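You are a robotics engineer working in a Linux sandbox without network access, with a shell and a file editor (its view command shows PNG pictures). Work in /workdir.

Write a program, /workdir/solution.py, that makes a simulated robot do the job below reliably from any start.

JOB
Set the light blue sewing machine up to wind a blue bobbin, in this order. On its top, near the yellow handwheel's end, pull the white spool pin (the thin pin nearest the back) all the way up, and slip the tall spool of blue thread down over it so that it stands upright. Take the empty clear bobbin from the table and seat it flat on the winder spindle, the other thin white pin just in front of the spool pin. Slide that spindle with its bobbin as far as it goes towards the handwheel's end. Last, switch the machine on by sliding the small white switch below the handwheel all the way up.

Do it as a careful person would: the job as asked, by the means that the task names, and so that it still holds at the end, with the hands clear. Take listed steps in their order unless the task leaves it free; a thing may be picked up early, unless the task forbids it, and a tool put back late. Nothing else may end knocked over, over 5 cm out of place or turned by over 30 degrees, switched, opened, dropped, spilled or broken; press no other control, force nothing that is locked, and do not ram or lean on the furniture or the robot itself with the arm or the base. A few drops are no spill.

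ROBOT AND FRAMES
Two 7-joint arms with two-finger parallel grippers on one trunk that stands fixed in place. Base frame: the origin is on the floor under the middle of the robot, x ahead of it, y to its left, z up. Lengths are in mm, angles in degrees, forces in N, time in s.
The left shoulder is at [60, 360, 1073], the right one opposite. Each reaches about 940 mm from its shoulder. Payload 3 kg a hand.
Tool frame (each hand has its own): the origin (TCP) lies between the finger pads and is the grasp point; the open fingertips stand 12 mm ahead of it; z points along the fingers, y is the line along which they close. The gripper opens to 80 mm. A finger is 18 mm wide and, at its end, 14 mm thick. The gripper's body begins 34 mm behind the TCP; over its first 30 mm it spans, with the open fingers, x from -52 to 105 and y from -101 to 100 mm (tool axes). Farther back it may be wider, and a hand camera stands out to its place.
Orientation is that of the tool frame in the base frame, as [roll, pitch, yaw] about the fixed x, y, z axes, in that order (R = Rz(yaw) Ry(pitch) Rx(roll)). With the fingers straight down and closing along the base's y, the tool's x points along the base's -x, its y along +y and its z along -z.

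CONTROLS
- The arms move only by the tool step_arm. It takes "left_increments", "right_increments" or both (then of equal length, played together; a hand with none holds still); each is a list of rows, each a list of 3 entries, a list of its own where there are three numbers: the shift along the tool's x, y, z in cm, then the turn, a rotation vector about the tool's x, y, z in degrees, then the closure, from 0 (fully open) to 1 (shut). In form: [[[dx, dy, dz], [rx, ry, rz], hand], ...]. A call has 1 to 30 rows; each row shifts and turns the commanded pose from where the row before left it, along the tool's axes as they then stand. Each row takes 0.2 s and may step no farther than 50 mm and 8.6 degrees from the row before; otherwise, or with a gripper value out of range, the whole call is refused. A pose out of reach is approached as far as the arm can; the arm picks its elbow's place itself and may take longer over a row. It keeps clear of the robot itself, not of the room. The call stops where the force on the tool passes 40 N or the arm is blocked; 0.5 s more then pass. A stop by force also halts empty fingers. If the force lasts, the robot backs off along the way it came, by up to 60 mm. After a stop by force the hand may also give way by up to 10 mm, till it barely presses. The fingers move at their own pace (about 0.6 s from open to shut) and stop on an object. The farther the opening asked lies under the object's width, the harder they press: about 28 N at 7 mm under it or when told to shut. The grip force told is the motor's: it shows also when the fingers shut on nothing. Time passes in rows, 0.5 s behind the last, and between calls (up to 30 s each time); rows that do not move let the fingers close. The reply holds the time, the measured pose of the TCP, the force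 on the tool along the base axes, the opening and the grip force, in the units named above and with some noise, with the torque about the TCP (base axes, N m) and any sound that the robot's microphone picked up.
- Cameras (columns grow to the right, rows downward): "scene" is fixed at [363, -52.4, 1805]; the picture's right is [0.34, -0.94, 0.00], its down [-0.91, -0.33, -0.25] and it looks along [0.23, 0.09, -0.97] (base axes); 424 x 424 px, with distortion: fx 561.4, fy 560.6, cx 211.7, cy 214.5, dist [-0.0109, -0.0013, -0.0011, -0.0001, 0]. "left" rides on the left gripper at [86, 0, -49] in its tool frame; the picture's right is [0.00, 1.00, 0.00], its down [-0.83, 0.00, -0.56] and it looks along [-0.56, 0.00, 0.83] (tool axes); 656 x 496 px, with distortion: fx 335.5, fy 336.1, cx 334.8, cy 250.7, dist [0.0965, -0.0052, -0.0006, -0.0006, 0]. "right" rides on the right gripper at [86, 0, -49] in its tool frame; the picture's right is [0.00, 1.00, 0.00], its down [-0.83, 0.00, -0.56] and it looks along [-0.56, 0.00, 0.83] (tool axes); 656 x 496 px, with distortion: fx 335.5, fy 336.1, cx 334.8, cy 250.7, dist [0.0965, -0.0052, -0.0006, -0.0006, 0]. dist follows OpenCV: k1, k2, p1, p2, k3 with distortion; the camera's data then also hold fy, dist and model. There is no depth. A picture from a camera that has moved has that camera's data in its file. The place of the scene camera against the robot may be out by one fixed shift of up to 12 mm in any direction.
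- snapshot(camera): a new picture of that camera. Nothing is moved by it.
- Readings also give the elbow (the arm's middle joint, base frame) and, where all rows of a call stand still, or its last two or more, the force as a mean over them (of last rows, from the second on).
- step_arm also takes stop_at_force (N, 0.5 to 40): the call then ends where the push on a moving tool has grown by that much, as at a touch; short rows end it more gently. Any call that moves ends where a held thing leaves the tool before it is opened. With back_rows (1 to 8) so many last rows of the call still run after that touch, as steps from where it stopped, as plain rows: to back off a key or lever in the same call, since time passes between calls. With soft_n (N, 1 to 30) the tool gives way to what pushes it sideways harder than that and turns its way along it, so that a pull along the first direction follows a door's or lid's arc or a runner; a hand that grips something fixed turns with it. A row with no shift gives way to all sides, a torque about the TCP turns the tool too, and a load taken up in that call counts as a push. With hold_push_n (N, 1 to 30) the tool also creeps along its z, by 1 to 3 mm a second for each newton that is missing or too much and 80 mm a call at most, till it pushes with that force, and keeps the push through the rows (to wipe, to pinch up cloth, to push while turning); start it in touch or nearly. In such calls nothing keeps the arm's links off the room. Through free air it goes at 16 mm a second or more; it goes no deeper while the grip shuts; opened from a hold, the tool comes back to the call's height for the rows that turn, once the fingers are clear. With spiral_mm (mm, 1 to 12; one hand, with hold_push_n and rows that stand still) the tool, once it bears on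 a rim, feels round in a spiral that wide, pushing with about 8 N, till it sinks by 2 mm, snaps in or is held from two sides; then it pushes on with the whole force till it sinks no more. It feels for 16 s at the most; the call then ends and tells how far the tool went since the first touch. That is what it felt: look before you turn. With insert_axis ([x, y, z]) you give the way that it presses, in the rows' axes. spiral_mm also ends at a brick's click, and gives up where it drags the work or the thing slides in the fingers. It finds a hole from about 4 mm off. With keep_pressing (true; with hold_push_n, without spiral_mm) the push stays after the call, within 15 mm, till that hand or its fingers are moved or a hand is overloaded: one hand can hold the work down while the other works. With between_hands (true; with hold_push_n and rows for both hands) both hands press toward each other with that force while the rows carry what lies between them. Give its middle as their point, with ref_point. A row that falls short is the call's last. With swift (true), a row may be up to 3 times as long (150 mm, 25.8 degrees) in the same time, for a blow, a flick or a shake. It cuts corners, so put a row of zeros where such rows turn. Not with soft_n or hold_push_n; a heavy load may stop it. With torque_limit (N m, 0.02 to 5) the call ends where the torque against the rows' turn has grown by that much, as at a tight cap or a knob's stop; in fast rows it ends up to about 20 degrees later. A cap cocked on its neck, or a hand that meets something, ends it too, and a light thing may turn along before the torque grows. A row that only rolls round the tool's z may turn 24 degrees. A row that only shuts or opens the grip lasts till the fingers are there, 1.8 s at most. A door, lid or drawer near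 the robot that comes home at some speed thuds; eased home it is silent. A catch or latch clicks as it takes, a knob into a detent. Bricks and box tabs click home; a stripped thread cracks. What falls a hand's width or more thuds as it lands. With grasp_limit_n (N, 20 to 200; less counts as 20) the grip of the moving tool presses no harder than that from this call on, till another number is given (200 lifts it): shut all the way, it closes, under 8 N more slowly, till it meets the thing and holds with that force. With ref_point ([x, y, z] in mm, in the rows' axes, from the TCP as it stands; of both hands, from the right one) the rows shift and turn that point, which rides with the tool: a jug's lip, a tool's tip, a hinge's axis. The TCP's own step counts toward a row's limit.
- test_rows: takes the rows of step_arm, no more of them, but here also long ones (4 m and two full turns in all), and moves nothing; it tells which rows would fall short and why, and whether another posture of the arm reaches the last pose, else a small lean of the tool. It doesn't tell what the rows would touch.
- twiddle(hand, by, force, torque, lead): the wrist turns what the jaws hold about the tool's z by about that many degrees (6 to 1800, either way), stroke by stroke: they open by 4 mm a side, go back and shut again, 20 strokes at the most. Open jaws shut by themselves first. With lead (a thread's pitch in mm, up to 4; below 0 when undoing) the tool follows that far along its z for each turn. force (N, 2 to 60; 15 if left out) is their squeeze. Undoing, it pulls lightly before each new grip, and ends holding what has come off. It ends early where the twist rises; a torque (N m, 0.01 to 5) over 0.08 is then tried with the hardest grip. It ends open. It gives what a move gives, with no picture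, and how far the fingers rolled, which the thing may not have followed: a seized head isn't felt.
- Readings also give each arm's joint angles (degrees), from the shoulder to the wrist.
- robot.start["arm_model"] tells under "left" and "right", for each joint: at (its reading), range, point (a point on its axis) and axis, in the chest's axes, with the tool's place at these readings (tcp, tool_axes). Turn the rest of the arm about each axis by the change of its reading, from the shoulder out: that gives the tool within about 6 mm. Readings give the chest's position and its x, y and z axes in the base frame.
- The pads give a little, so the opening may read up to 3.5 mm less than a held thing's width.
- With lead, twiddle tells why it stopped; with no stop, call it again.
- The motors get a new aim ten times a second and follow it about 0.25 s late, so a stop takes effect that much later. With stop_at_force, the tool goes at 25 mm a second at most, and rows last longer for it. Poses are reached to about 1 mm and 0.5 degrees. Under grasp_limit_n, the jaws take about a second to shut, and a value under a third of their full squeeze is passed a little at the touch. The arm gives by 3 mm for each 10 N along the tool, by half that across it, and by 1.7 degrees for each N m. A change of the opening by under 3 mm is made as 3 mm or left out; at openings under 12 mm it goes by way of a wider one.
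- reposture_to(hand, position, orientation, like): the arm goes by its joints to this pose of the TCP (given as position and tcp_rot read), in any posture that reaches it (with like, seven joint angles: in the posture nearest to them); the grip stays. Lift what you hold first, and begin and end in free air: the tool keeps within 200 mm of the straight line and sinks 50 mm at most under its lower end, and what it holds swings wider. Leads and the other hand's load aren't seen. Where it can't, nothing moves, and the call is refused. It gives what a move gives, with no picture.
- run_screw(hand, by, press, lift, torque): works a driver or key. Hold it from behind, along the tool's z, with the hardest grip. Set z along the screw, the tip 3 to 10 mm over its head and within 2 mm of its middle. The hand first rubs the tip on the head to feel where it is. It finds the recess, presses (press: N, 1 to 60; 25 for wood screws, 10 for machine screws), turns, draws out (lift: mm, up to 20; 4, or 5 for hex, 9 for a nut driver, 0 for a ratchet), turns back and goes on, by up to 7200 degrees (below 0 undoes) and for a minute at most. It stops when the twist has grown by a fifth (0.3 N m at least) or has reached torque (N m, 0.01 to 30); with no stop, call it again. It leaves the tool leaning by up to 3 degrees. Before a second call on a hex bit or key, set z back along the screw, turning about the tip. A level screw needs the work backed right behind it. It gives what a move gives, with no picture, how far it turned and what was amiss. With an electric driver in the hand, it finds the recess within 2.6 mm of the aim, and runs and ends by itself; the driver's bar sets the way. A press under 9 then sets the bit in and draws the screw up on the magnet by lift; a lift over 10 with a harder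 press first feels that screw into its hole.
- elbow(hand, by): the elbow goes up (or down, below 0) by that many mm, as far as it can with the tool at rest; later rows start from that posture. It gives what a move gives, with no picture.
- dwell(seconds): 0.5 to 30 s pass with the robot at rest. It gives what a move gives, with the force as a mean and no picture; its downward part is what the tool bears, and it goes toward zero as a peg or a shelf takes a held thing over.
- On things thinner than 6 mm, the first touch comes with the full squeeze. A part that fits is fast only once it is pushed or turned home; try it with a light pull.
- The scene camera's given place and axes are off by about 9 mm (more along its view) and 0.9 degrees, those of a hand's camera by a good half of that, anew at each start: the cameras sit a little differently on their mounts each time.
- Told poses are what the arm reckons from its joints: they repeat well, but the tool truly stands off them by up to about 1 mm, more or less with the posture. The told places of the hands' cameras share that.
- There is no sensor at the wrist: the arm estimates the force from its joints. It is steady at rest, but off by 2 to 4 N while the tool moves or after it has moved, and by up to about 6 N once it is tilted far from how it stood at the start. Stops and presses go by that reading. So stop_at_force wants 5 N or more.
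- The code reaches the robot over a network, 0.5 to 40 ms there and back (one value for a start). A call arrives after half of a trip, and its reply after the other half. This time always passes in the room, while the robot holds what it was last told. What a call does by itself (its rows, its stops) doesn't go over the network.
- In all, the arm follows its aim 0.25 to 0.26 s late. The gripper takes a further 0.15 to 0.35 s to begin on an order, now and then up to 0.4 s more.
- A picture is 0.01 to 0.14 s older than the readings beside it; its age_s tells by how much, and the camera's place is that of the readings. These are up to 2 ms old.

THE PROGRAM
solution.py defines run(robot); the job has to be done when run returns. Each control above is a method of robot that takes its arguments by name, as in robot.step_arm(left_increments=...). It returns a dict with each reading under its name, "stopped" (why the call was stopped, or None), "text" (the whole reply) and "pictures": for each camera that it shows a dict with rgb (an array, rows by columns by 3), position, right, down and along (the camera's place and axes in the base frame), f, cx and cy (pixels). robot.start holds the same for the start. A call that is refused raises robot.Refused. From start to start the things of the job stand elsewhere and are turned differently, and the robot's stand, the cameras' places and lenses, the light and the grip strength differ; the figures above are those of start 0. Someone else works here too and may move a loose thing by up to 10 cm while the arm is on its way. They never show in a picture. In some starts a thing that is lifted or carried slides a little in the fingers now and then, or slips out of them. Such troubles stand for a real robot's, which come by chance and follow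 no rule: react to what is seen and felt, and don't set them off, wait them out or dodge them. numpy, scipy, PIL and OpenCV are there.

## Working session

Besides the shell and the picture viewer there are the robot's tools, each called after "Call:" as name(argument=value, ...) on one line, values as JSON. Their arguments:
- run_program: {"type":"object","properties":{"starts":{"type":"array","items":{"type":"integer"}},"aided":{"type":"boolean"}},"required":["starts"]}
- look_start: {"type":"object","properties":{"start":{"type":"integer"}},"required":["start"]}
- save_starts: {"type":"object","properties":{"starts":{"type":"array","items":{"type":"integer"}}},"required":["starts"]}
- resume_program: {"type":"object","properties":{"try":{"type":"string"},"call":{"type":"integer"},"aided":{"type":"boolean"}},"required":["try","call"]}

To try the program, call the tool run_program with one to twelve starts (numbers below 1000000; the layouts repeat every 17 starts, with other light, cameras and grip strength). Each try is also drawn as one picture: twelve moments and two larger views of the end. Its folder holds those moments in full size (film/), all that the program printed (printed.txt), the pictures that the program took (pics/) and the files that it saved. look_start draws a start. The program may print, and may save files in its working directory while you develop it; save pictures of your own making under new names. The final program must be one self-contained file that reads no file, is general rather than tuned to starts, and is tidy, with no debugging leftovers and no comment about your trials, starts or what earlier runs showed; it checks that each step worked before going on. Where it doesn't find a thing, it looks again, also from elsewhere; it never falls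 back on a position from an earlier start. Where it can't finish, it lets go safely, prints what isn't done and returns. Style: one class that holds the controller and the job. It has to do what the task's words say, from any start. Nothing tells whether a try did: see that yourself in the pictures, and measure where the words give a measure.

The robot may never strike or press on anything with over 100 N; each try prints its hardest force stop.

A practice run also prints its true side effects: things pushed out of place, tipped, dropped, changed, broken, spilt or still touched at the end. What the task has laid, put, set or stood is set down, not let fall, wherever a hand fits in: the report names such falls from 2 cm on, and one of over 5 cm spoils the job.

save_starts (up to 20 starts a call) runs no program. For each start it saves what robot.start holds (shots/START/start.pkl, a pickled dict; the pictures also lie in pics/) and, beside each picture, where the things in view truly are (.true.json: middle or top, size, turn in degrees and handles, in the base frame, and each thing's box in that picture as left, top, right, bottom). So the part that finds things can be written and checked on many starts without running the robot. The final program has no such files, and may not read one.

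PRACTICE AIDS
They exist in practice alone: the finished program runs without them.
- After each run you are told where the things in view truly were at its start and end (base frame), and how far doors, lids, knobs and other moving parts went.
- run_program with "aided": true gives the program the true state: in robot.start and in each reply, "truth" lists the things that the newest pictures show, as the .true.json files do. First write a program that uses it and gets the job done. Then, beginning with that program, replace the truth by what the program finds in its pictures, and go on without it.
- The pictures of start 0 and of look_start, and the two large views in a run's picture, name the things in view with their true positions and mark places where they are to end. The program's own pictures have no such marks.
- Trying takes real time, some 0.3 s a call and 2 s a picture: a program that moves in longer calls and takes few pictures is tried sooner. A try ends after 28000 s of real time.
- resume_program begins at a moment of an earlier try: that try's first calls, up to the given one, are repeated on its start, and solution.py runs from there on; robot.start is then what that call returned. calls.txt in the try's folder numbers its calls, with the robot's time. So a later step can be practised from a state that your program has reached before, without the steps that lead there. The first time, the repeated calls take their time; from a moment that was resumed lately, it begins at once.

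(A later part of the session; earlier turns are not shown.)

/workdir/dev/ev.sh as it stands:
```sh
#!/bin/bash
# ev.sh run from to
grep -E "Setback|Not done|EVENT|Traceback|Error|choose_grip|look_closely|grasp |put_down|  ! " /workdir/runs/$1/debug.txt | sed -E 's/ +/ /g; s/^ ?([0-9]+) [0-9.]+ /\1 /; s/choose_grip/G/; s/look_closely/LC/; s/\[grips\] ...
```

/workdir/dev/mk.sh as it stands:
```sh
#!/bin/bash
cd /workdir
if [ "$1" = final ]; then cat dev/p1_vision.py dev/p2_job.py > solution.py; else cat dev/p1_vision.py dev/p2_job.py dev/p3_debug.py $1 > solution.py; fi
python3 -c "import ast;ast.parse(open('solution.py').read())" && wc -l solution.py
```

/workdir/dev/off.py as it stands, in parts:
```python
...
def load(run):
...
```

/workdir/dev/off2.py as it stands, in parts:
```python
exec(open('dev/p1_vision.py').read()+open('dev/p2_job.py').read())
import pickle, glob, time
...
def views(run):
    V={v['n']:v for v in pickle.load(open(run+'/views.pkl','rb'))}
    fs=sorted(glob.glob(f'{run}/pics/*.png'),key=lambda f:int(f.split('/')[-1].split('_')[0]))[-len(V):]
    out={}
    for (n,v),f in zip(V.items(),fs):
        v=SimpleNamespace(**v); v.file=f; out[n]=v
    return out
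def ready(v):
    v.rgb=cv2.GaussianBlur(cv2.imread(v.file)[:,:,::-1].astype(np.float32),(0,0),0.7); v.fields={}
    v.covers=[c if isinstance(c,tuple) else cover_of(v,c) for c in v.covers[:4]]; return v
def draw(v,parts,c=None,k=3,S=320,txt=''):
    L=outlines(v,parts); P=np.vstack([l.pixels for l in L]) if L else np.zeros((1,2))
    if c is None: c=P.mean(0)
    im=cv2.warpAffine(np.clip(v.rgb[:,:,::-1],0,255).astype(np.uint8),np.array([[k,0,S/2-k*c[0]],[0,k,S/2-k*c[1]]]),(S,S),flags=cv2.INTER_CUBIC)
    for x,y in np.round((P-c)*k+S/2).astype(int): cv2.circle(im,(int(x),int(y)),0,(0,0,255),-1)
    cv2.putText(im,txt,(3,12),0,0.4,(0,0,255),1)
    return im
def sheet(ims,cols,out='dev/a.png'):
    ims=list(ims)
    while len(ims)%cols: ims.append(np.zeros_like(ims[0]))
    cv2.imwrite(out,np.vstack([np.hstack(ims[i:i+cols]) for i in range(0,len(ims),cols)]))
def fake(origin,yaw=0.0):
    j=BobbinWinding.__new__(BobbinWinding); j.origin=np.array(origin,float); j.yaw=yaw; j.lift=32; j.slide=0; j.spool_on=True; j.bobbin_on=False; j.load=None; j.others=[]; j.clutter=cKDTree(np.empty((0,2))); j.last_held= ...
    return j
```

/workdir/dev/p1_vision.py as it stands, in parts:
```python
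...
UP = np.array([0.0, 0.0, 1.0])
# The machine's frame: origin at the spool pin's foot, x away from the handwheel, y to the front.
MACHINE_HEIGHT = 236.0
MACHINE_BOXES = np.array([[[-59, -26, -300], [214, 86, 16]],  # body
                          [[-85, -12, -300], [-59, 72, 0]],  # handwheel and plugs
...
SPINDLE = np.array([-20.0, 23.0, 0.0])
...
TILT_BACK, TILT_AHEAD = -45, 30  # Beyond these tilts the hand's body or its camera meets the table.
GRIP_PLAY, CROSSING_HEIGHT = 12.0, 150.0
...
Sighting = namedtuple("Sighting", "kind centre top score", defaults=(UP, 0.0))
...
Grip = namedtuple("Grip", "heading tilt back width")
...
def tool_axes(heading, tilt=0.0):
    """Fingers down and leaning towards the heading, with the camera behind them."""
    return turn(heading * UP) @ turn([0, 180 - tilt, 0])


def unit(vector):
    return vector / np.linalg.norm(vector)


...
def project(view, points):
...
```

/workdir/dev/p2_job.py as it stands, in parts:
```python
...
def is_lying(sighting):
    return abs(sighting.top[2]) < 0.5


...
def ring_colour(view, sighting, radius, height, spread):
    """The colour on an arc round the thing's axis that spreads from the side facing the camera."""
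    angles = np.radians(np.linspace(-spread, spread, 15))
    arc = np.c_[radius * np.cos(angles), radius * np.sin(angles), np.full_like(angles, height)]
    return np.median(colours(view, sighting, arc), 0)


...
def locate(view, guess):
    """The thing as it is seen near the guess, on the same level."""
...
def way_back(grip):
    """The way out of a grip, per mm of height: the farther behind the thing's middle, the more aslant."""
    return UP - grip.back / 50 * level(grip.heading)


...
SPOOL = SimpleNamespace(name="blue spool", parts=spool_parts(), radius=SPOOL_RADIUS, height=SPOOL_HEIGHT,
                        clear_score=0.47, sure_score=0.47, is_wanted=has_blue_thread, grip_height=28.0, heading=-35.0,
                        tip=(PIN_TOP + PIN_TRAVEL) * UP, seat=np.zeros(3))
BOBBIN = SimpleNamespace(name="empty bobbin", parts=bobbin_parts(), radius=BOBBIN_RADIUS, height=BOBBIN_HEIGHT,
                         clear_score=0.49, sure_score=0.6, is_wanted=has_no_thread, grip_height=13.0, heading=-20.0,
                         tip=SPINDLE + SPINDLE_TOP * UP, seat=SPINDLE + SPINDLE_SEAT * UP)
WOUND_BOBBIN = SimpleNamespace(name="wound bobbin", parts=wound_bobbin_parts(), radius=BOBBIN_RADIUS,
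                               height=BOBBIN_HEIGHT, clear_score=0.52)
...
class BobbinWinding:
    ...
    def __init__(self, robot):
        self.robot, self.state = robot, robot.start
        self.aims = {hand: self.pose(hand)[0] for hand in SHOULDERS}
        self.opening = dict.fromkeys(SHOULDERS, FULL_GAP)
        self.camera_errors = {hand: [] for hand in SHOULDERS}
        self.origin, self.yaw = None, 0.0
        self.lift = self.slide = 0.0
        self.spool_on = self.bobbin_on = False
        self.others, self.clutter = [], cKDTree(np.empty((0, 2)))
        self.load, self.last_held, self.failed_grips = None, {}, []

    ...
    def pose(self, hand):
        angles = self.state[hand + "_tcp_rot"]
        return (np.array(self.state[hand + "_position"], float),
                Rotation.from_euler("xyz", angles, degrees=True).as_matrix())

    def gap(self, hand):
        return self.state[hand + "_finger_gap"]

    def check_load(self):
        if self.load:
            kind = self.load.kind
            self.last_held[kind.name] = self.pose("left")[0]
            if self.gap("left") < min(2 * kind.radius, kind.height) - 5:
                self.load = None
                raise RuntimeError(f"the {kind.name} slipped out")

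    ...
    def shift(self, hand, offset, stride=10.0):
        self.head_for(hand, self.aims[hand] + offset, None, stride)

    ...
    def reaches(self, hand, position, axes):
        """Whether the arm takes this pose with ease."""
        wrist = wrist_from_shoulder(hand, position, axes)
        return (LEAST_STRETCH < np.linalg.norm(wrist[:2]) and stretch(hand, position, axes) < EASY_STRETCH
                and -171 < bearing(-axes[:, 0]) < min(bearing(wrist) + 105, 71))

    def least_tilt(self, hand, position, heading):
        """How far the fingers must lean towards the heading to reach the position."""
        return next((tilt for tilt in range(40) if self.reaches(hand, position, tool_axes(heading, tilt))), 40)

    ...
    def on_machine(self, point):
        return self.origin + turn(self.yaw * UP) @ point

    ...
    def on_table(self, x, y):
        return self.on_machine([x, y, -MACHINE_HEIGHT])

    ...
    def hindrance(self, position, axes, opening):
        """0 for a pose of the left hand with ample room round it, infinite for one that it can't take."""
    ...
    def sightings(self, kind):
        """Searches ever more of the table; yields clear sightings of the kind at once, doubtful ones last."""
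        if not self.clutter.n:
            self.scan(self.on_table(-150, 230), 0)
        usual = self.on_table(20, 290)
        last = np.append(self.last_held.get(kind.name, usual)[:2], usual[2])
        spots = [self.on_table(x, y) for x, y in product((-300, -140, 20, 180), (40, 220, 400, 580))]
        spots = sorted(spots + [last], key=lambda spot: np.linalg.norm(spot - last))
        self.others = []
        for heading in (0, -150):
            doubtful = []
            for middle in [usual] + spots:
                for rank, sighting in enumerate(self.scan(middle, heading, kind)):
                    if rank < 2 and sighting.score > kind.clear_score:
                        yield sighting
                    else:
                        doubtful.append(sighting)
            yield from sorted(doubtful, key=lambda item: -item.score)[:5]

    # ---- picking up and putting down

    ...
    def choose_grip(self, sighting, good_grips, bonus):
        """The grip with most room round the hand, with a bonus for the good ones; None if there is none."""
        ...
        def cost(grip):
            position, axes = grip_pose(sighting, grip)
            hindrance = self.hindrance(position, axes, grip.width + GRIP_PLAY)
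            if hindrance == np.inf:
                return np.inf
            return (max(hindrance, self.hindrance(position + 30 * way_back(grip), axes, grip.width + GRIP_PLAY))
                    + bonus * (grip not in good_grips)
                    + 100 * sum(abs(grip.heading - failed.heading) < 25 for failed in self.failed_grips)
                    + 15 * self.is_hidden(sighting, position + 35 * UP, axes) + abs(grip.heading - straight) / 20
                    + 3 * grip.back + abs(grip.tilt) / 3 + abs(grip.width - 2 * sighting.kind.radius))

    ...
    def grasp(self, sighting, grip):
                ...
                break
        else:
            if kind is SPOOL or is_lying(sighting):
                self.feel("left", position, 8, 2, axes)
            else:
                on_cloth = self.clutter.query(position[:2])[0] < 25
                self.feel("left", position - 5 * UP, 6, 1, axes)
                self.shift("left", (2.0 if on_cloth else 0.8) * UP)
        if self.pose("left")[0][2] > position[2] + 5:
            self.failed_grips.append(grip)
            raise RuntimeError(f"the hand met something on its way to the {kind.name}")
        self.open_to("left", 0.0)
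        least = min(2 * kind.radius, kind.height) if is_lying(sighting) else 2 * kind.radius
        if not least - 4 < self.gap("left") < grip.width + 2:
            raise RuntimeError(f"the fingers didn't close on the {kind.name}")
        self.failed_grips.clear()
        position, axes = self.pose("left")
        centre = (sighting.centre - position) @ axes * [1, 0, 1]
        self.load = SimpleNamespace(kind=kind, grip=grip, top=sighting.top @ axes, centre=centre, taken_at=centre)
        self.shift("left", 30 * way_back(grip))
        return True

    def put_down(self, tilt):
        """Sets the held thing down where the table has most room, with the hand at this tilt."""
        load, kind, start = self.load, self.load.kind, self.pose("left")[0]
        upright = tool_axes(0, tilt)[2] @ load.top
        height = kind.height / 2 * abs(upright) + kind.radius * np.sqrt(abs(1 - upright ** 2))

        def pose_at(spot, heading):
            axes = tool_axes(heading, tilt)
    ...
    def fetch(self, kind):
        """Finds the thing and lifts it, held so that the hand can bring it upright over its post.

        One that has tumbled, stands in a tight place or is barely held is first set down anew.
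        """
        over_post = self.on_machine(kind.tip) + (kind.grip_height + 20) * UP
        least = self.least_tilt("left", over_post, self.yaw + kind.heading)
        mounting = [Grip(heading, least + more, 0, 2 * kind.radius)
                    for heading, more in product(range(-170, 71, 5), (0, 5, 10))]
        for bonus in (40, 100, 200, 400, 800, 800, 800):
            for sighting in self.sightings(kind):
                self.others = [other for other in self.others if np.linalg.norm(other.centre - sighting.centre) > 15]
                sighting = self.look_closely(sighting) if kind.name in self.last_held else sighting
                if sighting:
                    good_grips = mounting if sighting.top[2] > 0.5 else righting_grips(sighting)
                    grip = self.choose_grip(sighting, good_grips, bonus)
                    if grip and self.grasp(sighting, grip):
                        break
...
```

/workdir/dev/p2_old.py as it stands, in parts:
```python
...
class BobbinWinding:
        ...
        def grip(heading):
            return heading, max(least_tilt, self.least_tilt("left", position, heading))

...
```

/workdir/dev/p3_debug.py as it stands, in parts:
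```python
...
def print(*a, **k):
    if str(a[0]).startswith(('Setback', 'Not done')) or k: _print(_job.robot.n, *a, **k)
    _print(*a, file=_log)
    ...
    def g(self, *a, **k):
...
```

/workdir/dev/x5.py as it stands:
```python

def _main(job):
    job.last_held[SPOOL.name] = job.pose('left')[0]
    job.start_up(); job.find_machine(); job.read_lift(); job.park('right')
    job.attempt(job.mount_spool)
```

```bash
cd /workdir; grep -E "read_travel|check_pin|read_lift" runs/028_start44/debug.txt | sed -E 's/ +/ /g' | cut -c1-120; cat > dev/t28.py <<'E'
exec(open('dev/off2.py').read())
import re
ims=[]; out=[]
for run in sorted(glob.glob('runs/02[68]_*')+glob.glob('runs/01[6-9]_*')+glob.glob('runs/02[012]_*')):
    txt=open(run+'/debug.txt').read()
    ms=re.findall(r'fit measure_machine pic (\d+) \[([^\]]*)\] [\d.]+\n *(\d+) +[\d.]+ check_pin  -> None on True lift ([\d.]+)',txt)
    if not ms: continue
    V=views(run)
    for n,vals,_,lift in ms:
        v=ready(V[int(n)]); o=np.array(vals.split(),float)[:3]
        s=Sighting(SPOOL,o+22*UP); l=locate(v,s)
        f=lambda s:[ring_colour(v,s,r,22,180)[1] for r in (0.8,7.5)]
        a,b=f(s),f(l)
        out.append((a[0]/a[1],b[0]/b[1],run[5:],n,lift,draw(v,[],project(v,o+44*UP),4,200,'%s %s %.2f'%(run[5:],n,a[0]/a[1]))))
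out.sort(key=lambda t:t[0])
print([(round(float(a),2),round(float(b),2)) for a,b,*_ in out])
sheet([t[-1] for t in out[:10]+out[-2:]],6)
E
python3 dev/t28.py
```

```text
 fit read_travel pic 25 [-0.09] 0.82
 25 25.9 read_travel view25 32.00 -> (-0.09 0.82) 
 25 25.9 read_lift -> None 
 fit read_travel pic 39 [32.1] 0.84
 39 44.8 read_travel view39 32.00 -> (32.10 0.84) 
 39 44.8 read_lift -> None 
 99 138.8 check_pin -> None on True lift 0.0 
 fit read_travel pic 124 [10.68] 0.81
124 185.2 read_travel view124 32.00 -> (10.68 0.81) 
124 185.2 check_pin -> None on False lift 10.7 
 fit read_travel pic 129 [10.72] 0.83
129 193.2 read_travel view129 32.00 -> (10.72 0.83) 
129 193.2 read_lift -> None 
 fit read_travel pic 143 [32.08] 0.84
143 211.0 read_travel view143 32.00 -> (32.08 0.84) 
143 211.0 read_lift -> None 
187 285.6 check_pin -> None on True lift 32.0 
 fit read_travel pic 223 [0.43] 0.73
223 339.1 read_travel view223 15.90 -> (0.43 0.73) 
 fit read_travel pic 242 [5.97] 0.70
242 367.4 read_travel view242 6.00 -> (5.97 0.70) Traceback (most recent call last):
  File "/workdir/dev/t28.py", line 5, in <module>
    txt=open(run+'/debug.txt').read()
        ~~~~^^^^^^^^^^^^^^^^^^
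FileNotFoundError: [Errno 2] No such file or directory: 'runs/020_start11/debug.txt'
```

View /workdir/dev/a.png

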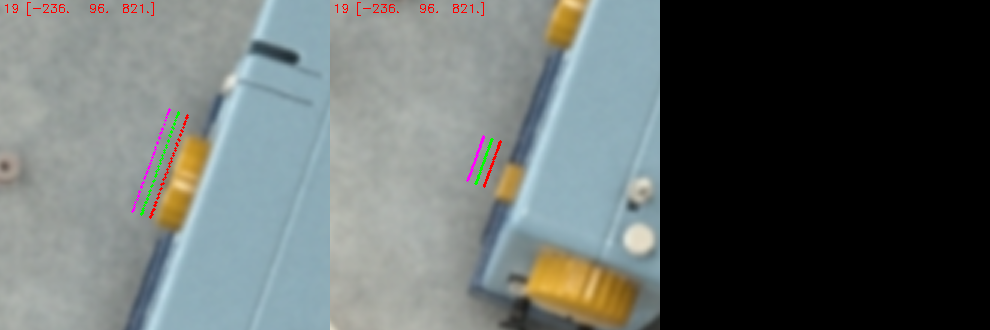

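```bash
cd /workdir; cat > dev/t29.py <<'E'
exec(open('dev/off2.py').read())
import json
print(sorted({(tuple(np.round(t['centre'][:2]).astype(int).tolist())) for f in glob.glob('shots/*/pics/*scene*.true.json') for t in (lambda d: d if isinstance(d,list) else d.get('things',[]))(json.load(open(f))) if t.get('name')=='spool pin' and 'centre' in t}))
for ox,oy in product((550,600,650,700,750),(-17,-67,-117,-167,-217,-267)):
    j=fake([ox,oy,986.]); T=lambda kind,x,y: Sighting(kind,j.on_table(x,y)+kind.height/2*UP)
    j.others=[T(SPOOL,-75,307),T(SPOOL,50,242),T(WOUND_BOBBIN,120,257),T(WOUND_BOBBIN,115,197)]
    line=[]
    for kind,pts in ((SPOOL,[(-15,267),(5,247),(-35,287)]),(BOBBIN,[(105,317),(125,297),(85,297)])):
        least=j.least_tilt('left',j.on_machine(kind.tip)+(kind.grip_height+20)*UP,kind.heading)
        mounting=[Grip(h,least+m,0,2*kind.radius) for h,m in product(range(-170,71,5),(0,5,10))]
        gs=[j.choose_grip(T(kind,*p),mounting,40) for p in pts]
        line.append('%s least %d '%(kind.name[0],least)+' '.join('None' if g is None else '%s%d/%d'%('' if g in mounting else '*',g.heading,g.tilt) for g in gs))
    r=[j.reaches('right',j.on_machine(p),tool_axes(h,t)) for p,h,t in (([0,0,75],-15,0),(SPINDLE+75*UP,-49,0),([-125,82,-120],0,55),([-170,80,80],0,30))]
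    print(ox,oy,' | '.join(line),''.join('y' if x else 'N' for x in r))
E
python3 dev/t29.py
```

```text
[(650, -217), (650, -167), (650, -117), (700, -167), (700, -117)]
550 -17 b least 0 -15/0 -15/0 -5/0 | e least 0 0/0 70/0 -80/10 yyyy
550 -67 b least 0 -20/0 -20/0 -5/0 | e least 0 0/0 -90/0 -80/10 yyyy
550 -117 b least 0 -25/0 -25/0 -5/0 | e least 0 0/0 -90/0 -80/10 yyyy
550 -167 b least 0 -30/0 -30/0 -45/0 | e least 0 0/0 -90/0 -80/10 yyyy
550 -217 b least 2 -35/2 -30/2 -45/2 | e least 0 0/0 -90/0 -80/10 yyNy
550 -267 b least 12 -40/12 -5/12 -50/12 | e least 1 0/1 -90/1 -80/11 yyNN
600 -17 b least 0 -10/0 -15/0 -5/0 | e least 0 0/0 70/0 -80/10 yyyy
600 -67 b least 0 -15/0 -20/0 -5/0 | e least 0 0/0 -90/0 -80/10 yyyy
600 -117 b least 0 -20/0 -25/0 -5/0 | e least 0 0/0 -90/0 -80/10 yyyy
600 -167 b least 1 -25/1 -25/1 -45/1 | e least 0 0/0 -90/0 -80/10 yyyy
600 -217 b least 10 -20/10 -5/10 -50/10 | e least 0 0/0 -90/0 -80/10 yyyy
600 -267 b least 21 -5/21 -5/21 -50/21 | e least 10 5/10 -90/10 -80/10 yyyy
650 -17 b least 0 -10/0 -10/0 -5/0 | e least 0 0/0 70/0 -80/10 yyyy
650 -67 b least 0 -15/0 -15/0 -5/0 | e least 0 0/0 -90/0 -80/10 yyyy
650 -117 b least 2 -20/2 -20/2 -5/2 | e least 0 0/0 -90/0 -80/10 yyyy
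650 -167 b least 10 -20/10 -5/10 -5/10 | e least 0 0/0 -90/0 -80/10 yyyy
650 -217 b least 20 -5/20 -5/20 -50/20 | e least 9 5/9 -90/9 -80/9 yyyy
650 -267 b least 31 -10/31 -5/31 -170/31 | e least 21 10/21 -95/21 -70/21 yyyy
700 -17 b least 0 -10/0 -10/0 -5/0 | e least 0 0/0 70/0 -80/10 yyyy
700 -67 b least 5 -15/5 -15/5 -5/5 | e least 0 0/0 70/0 -80/10 yyyy
700 -117 b least 12 -20/12 -5/12 -5/12 | e least 2 0/2 -85/12 -80/12 yyyy
700 -167 b least 20 -5/20 -5/20 -5/20 | e least 10 5/10 -80/20 -80/10 yyyy
700 -217 b least 31 -10/31 -5/31 -170/31 | e least 20 10/20 -75/25 -75/20 yyyy
700 -267 b least 40 -55/40 -5/40 *-30/-7 | e least 32 -60/32 -70/32 -70/32 yyyy
750 -17 b least 9 -10/9 -5/9 -5/9 | e least 0 5/10 *-59/30 -80/10 NNyy
750 -67 b least 16 -15/16 -5/16 -5/16 | e least 5 5/10 *-59/30 -80/10 yyyy
750 -117 b least 23 -5/23 -5/23 -5/23 | e least 13 5/13 15/23 -75/13 yyyy
750 -167 b least 33 -10/33 -5/33 *-14/-7 | e least 22 10/22 15/32 -70/22 yyyy
750 -217 b least 40 -55/40 -5/40 *-30/-7 | e least 33 -60/33 5/43 -70/33 yyyy
750 -267 b least 40 -55/40 -5/40 *-30/-7 | e least 40 -55/40 None -55/40 yyyy
```

```bash
cd /workdir; python3 - <<'E'
p2=open('dev/p2_job.py').read()
def rep(s,a,b):
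    assert s.count(a)==1,(a,s.count(a)); return s.replace(a,b)
p2=p2.replace('last_held','disturbed')
p2=rep(p2,'''        self.load, self.disturbed, self.failed_grips = None, {}, []
''','''        self.load, self.failed_grips = None, []
        self.disturbed = {}  # By name, where to look first for each thing that may have tumbled.
''')
p2=rep(p2,'''        if self.pose("left")[0][2] > position[2] + 5:
''','''        self.disturbed[kind.name] = position
        if self.pose("left")[0][2] > position[2] + 5:
''')
p2=rep(p2,'''            yield from sorted(doubtful, key=lambda item: -item.score)[:5]
''','''            yield from sorted(doubtful, key=lambda item: -item.score)[:5]
            self.disturbed.setdefault(kind.name, usual)
''')
p2=rep(p2,'''        mounting = [Grip(heading, least + more, 0, 2 * kind.radius)
                    for heading, more in product(range(-170, 71, 5), (0, 5, 10))]
''','''        tilts = range(least, max(least, TILT_AHEAD) + 1, 5)[:3]
        mounting = [Grip(heading, tilt, 0, 2 * kind.radius) for heading, tilt in product(range(-170, 71, 5), tilts)]
''')
open('dev/p2_job.py','w').write(p2)
for f in ('dev/off2.py','dev/x5.py'):
    s=open(f).read().replace('last_held','disturbed'); open(f,'w').write(s)
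E
for r in runs/01[0-6]_* runs/026_* runs/028_*; do [ -f $r/debug.txt ] && grep -A3 "held thing left" $r/debug.txt | grep -E "open_to|  ! " | sed -E 's/ +/ /g; s/F \[.*//; s/open_to left [0-9.]+ -> None \|//; s/the (blue|empty) //; s/ slipped out//' | tr '\n' ' ' | sed "s|^|$(basename $r): |; s|$|\n|"; done | cut -c1-420; dev/ev.sh 028_start39 1 50; dev/ev.sh 028_start38 1 50
```

```text
011_start10:  86 106.8  at [773.7, 130.6, 1039.9]  
011_start13:  86 112.0  at [773.7, 85.4, 1096.4]  
011_start15:  47 54.8  at [655.8, 115.5, 850.4]   ! survey blue spool spool wasn't found 
011_start28:  83 111.0  at [703.5, -44.5, 1095.0]  
013_start15:  ! cross [ 650.91 -166.39 1093.3 ] -34.71 10 spool 141 197.8  at [636.6, 53.9, 1093.1]  
013_start7:  ! cross [ 649.5 -166.27 1093.93] -35.11 10 spool 127 183.5  at [659.5, 132.7, 1030.7]  
015_start13:  ! cross [ 649.02 -216.05 1094.28] -34.80 20 spool 366 576.5  at [641.8, -121.3, 1093.4]  
015_start14:  ! cross [ 649.78 -166.4 1091.75] -34.73 10 spool 122 171.1  at [639.1, 55.2, 903.0]  
015_start7:  ! cross [ 629.67 -144.02 1057.14] -19.88 10 bobbin 102 133.7  at [739.9, 128.2, 1023.4]  
016_start14:  ! feel left [ 650.92 -166.94 1090.44] 8 4 h-35/t10.0 spool  69 87.4  at [651.0, -167.1, 1096.2]  
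026_start25:  ! cross [ 651.32 -117.85 1092.66] -35.27 2 spool  65 86.6  at [648.6, -62.5, 1093.3]  
026_start32:  ! cross [ 650.89 -167.34 1093.58] -34.63 11 spool  64 81.1  at [654.1, 115.5, 923.2]   ! cross [ 648.84 -166.7 1094.52] -35.02 10 spool 144 252.1  at [662.2, 135.1, 1036.9]   ! cross [ 648.95 -166.77 1093.09] -35.06 10 spool 203 355.4  at [621.2, 90.3, 981.8]  
028_start38:  ! cross [ 650.51 -167.21 1093.66] -34.71 11 spool  64 83.3  at [635.7, 100.5, 958.4]  
028_start39:  ! cross [ 700.66 -167.52 1093.15] -34.58 20 spool  64 83.2  at [671.3, 108.1, 899.8]   ! put_down 7.50 spool  88 138.4  at [677.2, 158.3, 847.3]   ! cross [ 700.61 -167.41 1093.31] -34.86 21 spool 170 315.3  at [730.8, 47.4, 1094.0]   ! cross [ 680.02 -143.68 1057.86] -19.83 11 bobbin 324 690.5  at [728.1, -34.8, 1057.6]  
48 G b(672,109,771 0.86) 40 -> (h-15 t20 b0 w26) | 63 E None | ! cross [ 700.66 -167.52 1093.15] -34.58 20 sp slipped out|Setback: sp slipped out|78 LC b(678,158,763 L73 0.77) -> b(677,158,763 L73 0.91) |78 G b(677,158,763 L73 0.91) 40 -> (h-107 t8 b0 w26) | 87 E None | ! put_down 7.50 sp slipped out|Setback: sp slipped out|102 LC b(707,197,763 L42 0.79) -> b(707,198,763 L-138 0.85) |102 G b(707,198,763 L-138 0.85) 40 -> (h42 t0 b0 w26) |118 put_down 0.00 -> None |127 LC b(689,152,763 L-0 0.77) -> b(689,152,763 L180 0.81) |127 G b(689,152,763 L180 0.81) 100 -> (h-0 t30 b0 w26) |143 put_down -45 -> None |153 LC b(747,144,772 0.83) -> b(746,144,772 0.80) |153 G b(746,144,772 0.80) 200 -> (h-15 t21 b0 w26) |169 E thud | ! cross [ 700.61 -167.41 1093.31] -34.86 21 sp slipped out|Setback: sp slipped out|189 LC b(601,221,763 L-1 0.47) -> None |219 LC b(504,226,763 L139 0.66) -> b(504,226,763 L139 0.73) |219 G b(504,226,763 L139 0.73) 40 -> (h49 t0 b0 w44) |235 put_down 0.00 ->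 None |244 LC b(672,54,763 L150 0.80) -> b(671,53,763 L150 0.81) |244 G b(671,53,763 L150 0.81) 100 -> (h-30 t30 b0 w26) |260 put_down -45 -> None |269 LC b(696,120,772 0.83) -> b(696,120,772 0.80) |269 G b(696,120,772 0.80) 200 -> (h15 t21 b0 w26) |306 G e(800,128,756 0.62) 40 -> (h-85 t11 b0 w20) |323 E thud | ! cross [ 680.02 -143.68 1057.86] -19.83 11 the empty bobbin slipped out|Setback: the empty bobbin slipped out|338 LC e(729,45,756 0.70) -> e(729,45,756 0.84) |338 G e(729,45,756 0.84) 40 -> (h50 t11 b0 w20) |387 E click |403 E click |
48 G b(635,100,772 0.83) 40 -> (h-25 t11 b0 w26) | 63 E thud | ! cross [ 650.51 -167.21 1093.66] -34.71 11 sp slipped out|Setback: sp slipped out|78 LC b(541,99,763 L14 0.78) -> b(541,99,763 L15 0.77) |78 G b(541,99,763 L15 0.77) 40 -> (h30 t8 b0 w37) |94 put_down 7.50 -> None |103 LC b(641,55,763 L61 0.78) -> b(641,54,763 L59 0.78) |103 G b(641,54,763 L59 0.78) 100 -> (h59 t8 b0 w26) |119 put_down 7.50 -> None |129 LC b(600,52,763 L61 0.77) -> b(600,51,763 L60 0.88) |129 G b(600,51,763 L60 0.88) 200 -> (h-120 t30 b0 w26) |146 put_down -45 -> None |158 LC b(588,95,772 0.85) -> b(588,95,772 0.81) |158 G b(588,95,772 0.81) 400 -> (h-35 t11 b0 w26) |198 G e(754,131,756 0.63) 40 -> (h-90 t0 b0 w20) |245 E click |261 E click |
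```

```bash
cd /workdir; python3 - <<'E'
p1=open('dev/p1_vision.py').read(); p2=open('dev/p2_job.py').read()
def rep(s,a,b):
    assert s.count(a)==1,(a,s.count(a)); return s.replace(a,b)
p2=rep(p2,'''        self.failed_grips.clear()
        position, axes = self.pose("left")
        centre = (sighting.centre - position) @ axes * [1, 0, 1]
        self.load = SimpleNamespace(kind=kind, grip=grip, top=sighting.top @ axes, centre=centre, taken_at=centre)
        self.shift("left", 30 * way_back(grip))
        return True
''','''        self.failed_grips.clear()
        self.note_load(sighting, grip)
        self.shift("left", 30 * way_back(grip))
        return True

    def note_load(self, sighting, grip):
        """Notes how a thing lies in the tool frame; the fingers centre it, and square one that they take askew."""
        kind, gap, (position, axes) = sighting.kind, self.gap("left"), self.pose("left")
        centre, top = (sighting.centre - position) @ axes * [1, 0, 1], sighting.top @ axes
        if is_lying(sighting):
            by_its_ends = abs(gap - kind.height) < abs(gap - 2 * kind.radius)
            top = unit(top * ([0, 1, 0] if by_its_ends else [1, 0, 1]))
        self.load = SimpleNamespace(kind=kind, grip=grip, top=top, centre=centre, taken_at=centre)
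''')
p2=rep(p2,'''            hindrance = self.hindrance(position, axes, grip.width + GRIP_PLAY)
            if hindrance == np.inf:
                return np.inf
            return (max(hindrance, self.hindrance(position + 30 * way_back(grip), axes, grip.width + GRIP_PLAY))
                    + bonus * (grip not in good_grips)
''','''            return (max(self.hindrance(position + height * way_back(grip), axes, grip.width + GRIP_PLAY)
                        for height in (0, 30))
                    + bonus * (grip not in good_grips)
''')
p1=rep(p1,'''MACHINE_HEIGHT = 236.0
''','''# Boxes mark what a hand that comes from above has to keep out of.
MACHINE_HEIGHT = 236.0
''')
open('dev/p1_vision.py','w').write(p1); open('dev/p2_job.py','w').write(p2)
E
dev/mk.sh final; awk 'length>120' solution.py; python3 -m pyflakes solution.py 2>&1 | head -5; python3 - <<'E'
import ast,re
src=open('/workdir/solution.py').read(); t=ast.parse(src)
names=set()
for n in ast.walk(t):
    if isinstance(n,(ast.FunctionDef,ast.ClassDef)): names.add(n.name)
    if isinstance(n,ast.Name) and isinstance(n.ctx,ast.Store): names.add(n.id)
    if isinstance(n,ast.arg): names.add(n.arg)
    if isinstance(n,ast.Attribute) and isinstance(n.ctx,ast.Store): names.add(n.attr)
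    if isinstance(n,(ast.Import,ast.ImportFrom)): names|={a.asname or a.name for a in n.names}
print([n for n in names if len(re.findall(r'\b%s\b'%n,src))<2])
for f in ast.walk(t):
    if isinstance(f,ast.FunctionDef):
        st={n.id for n in ast.walk(f) if isinstance(n,ast.Name) and isinstance(n.ctx,ast.Store)}|{a.arg for a in f.args.args}
        ld={n.id for n in ast.walk(f) if isinstance(n,ast.Name) and isinstance(n.ctx,ast.Load)}
        if st-ld-{'_','self'}: print(f.name,st-ld)
print(re.findall(r'(?i).*(?:start \d|trial|debug|earlier run|open\().*',src))
E
OMP_NUM_THREADS=1 python3 dev/t27.py s f l 20
```

```text
1346 solution.py
python3.13: No module named pyflakes
['__init__']
['        def advance(trial):', '            moved, shifts = model(trial), []']
['s', 'f', 'l', '20'] 1.0 cpu 1.0 backs [20]
   
```

```bash
cd /workdir; sed -i 's/def advance(trial):/def advance(nudged):/; s/model(trial), \[\]/model(nudged), []/' dev/p1_vision.py; dev/mk.sh final; cp solution.py dev/final_029.py; md5sum solution.py
```

```text
1346 solution.py
6537a8a257293667cc35f8db400e1109  solution.py
```

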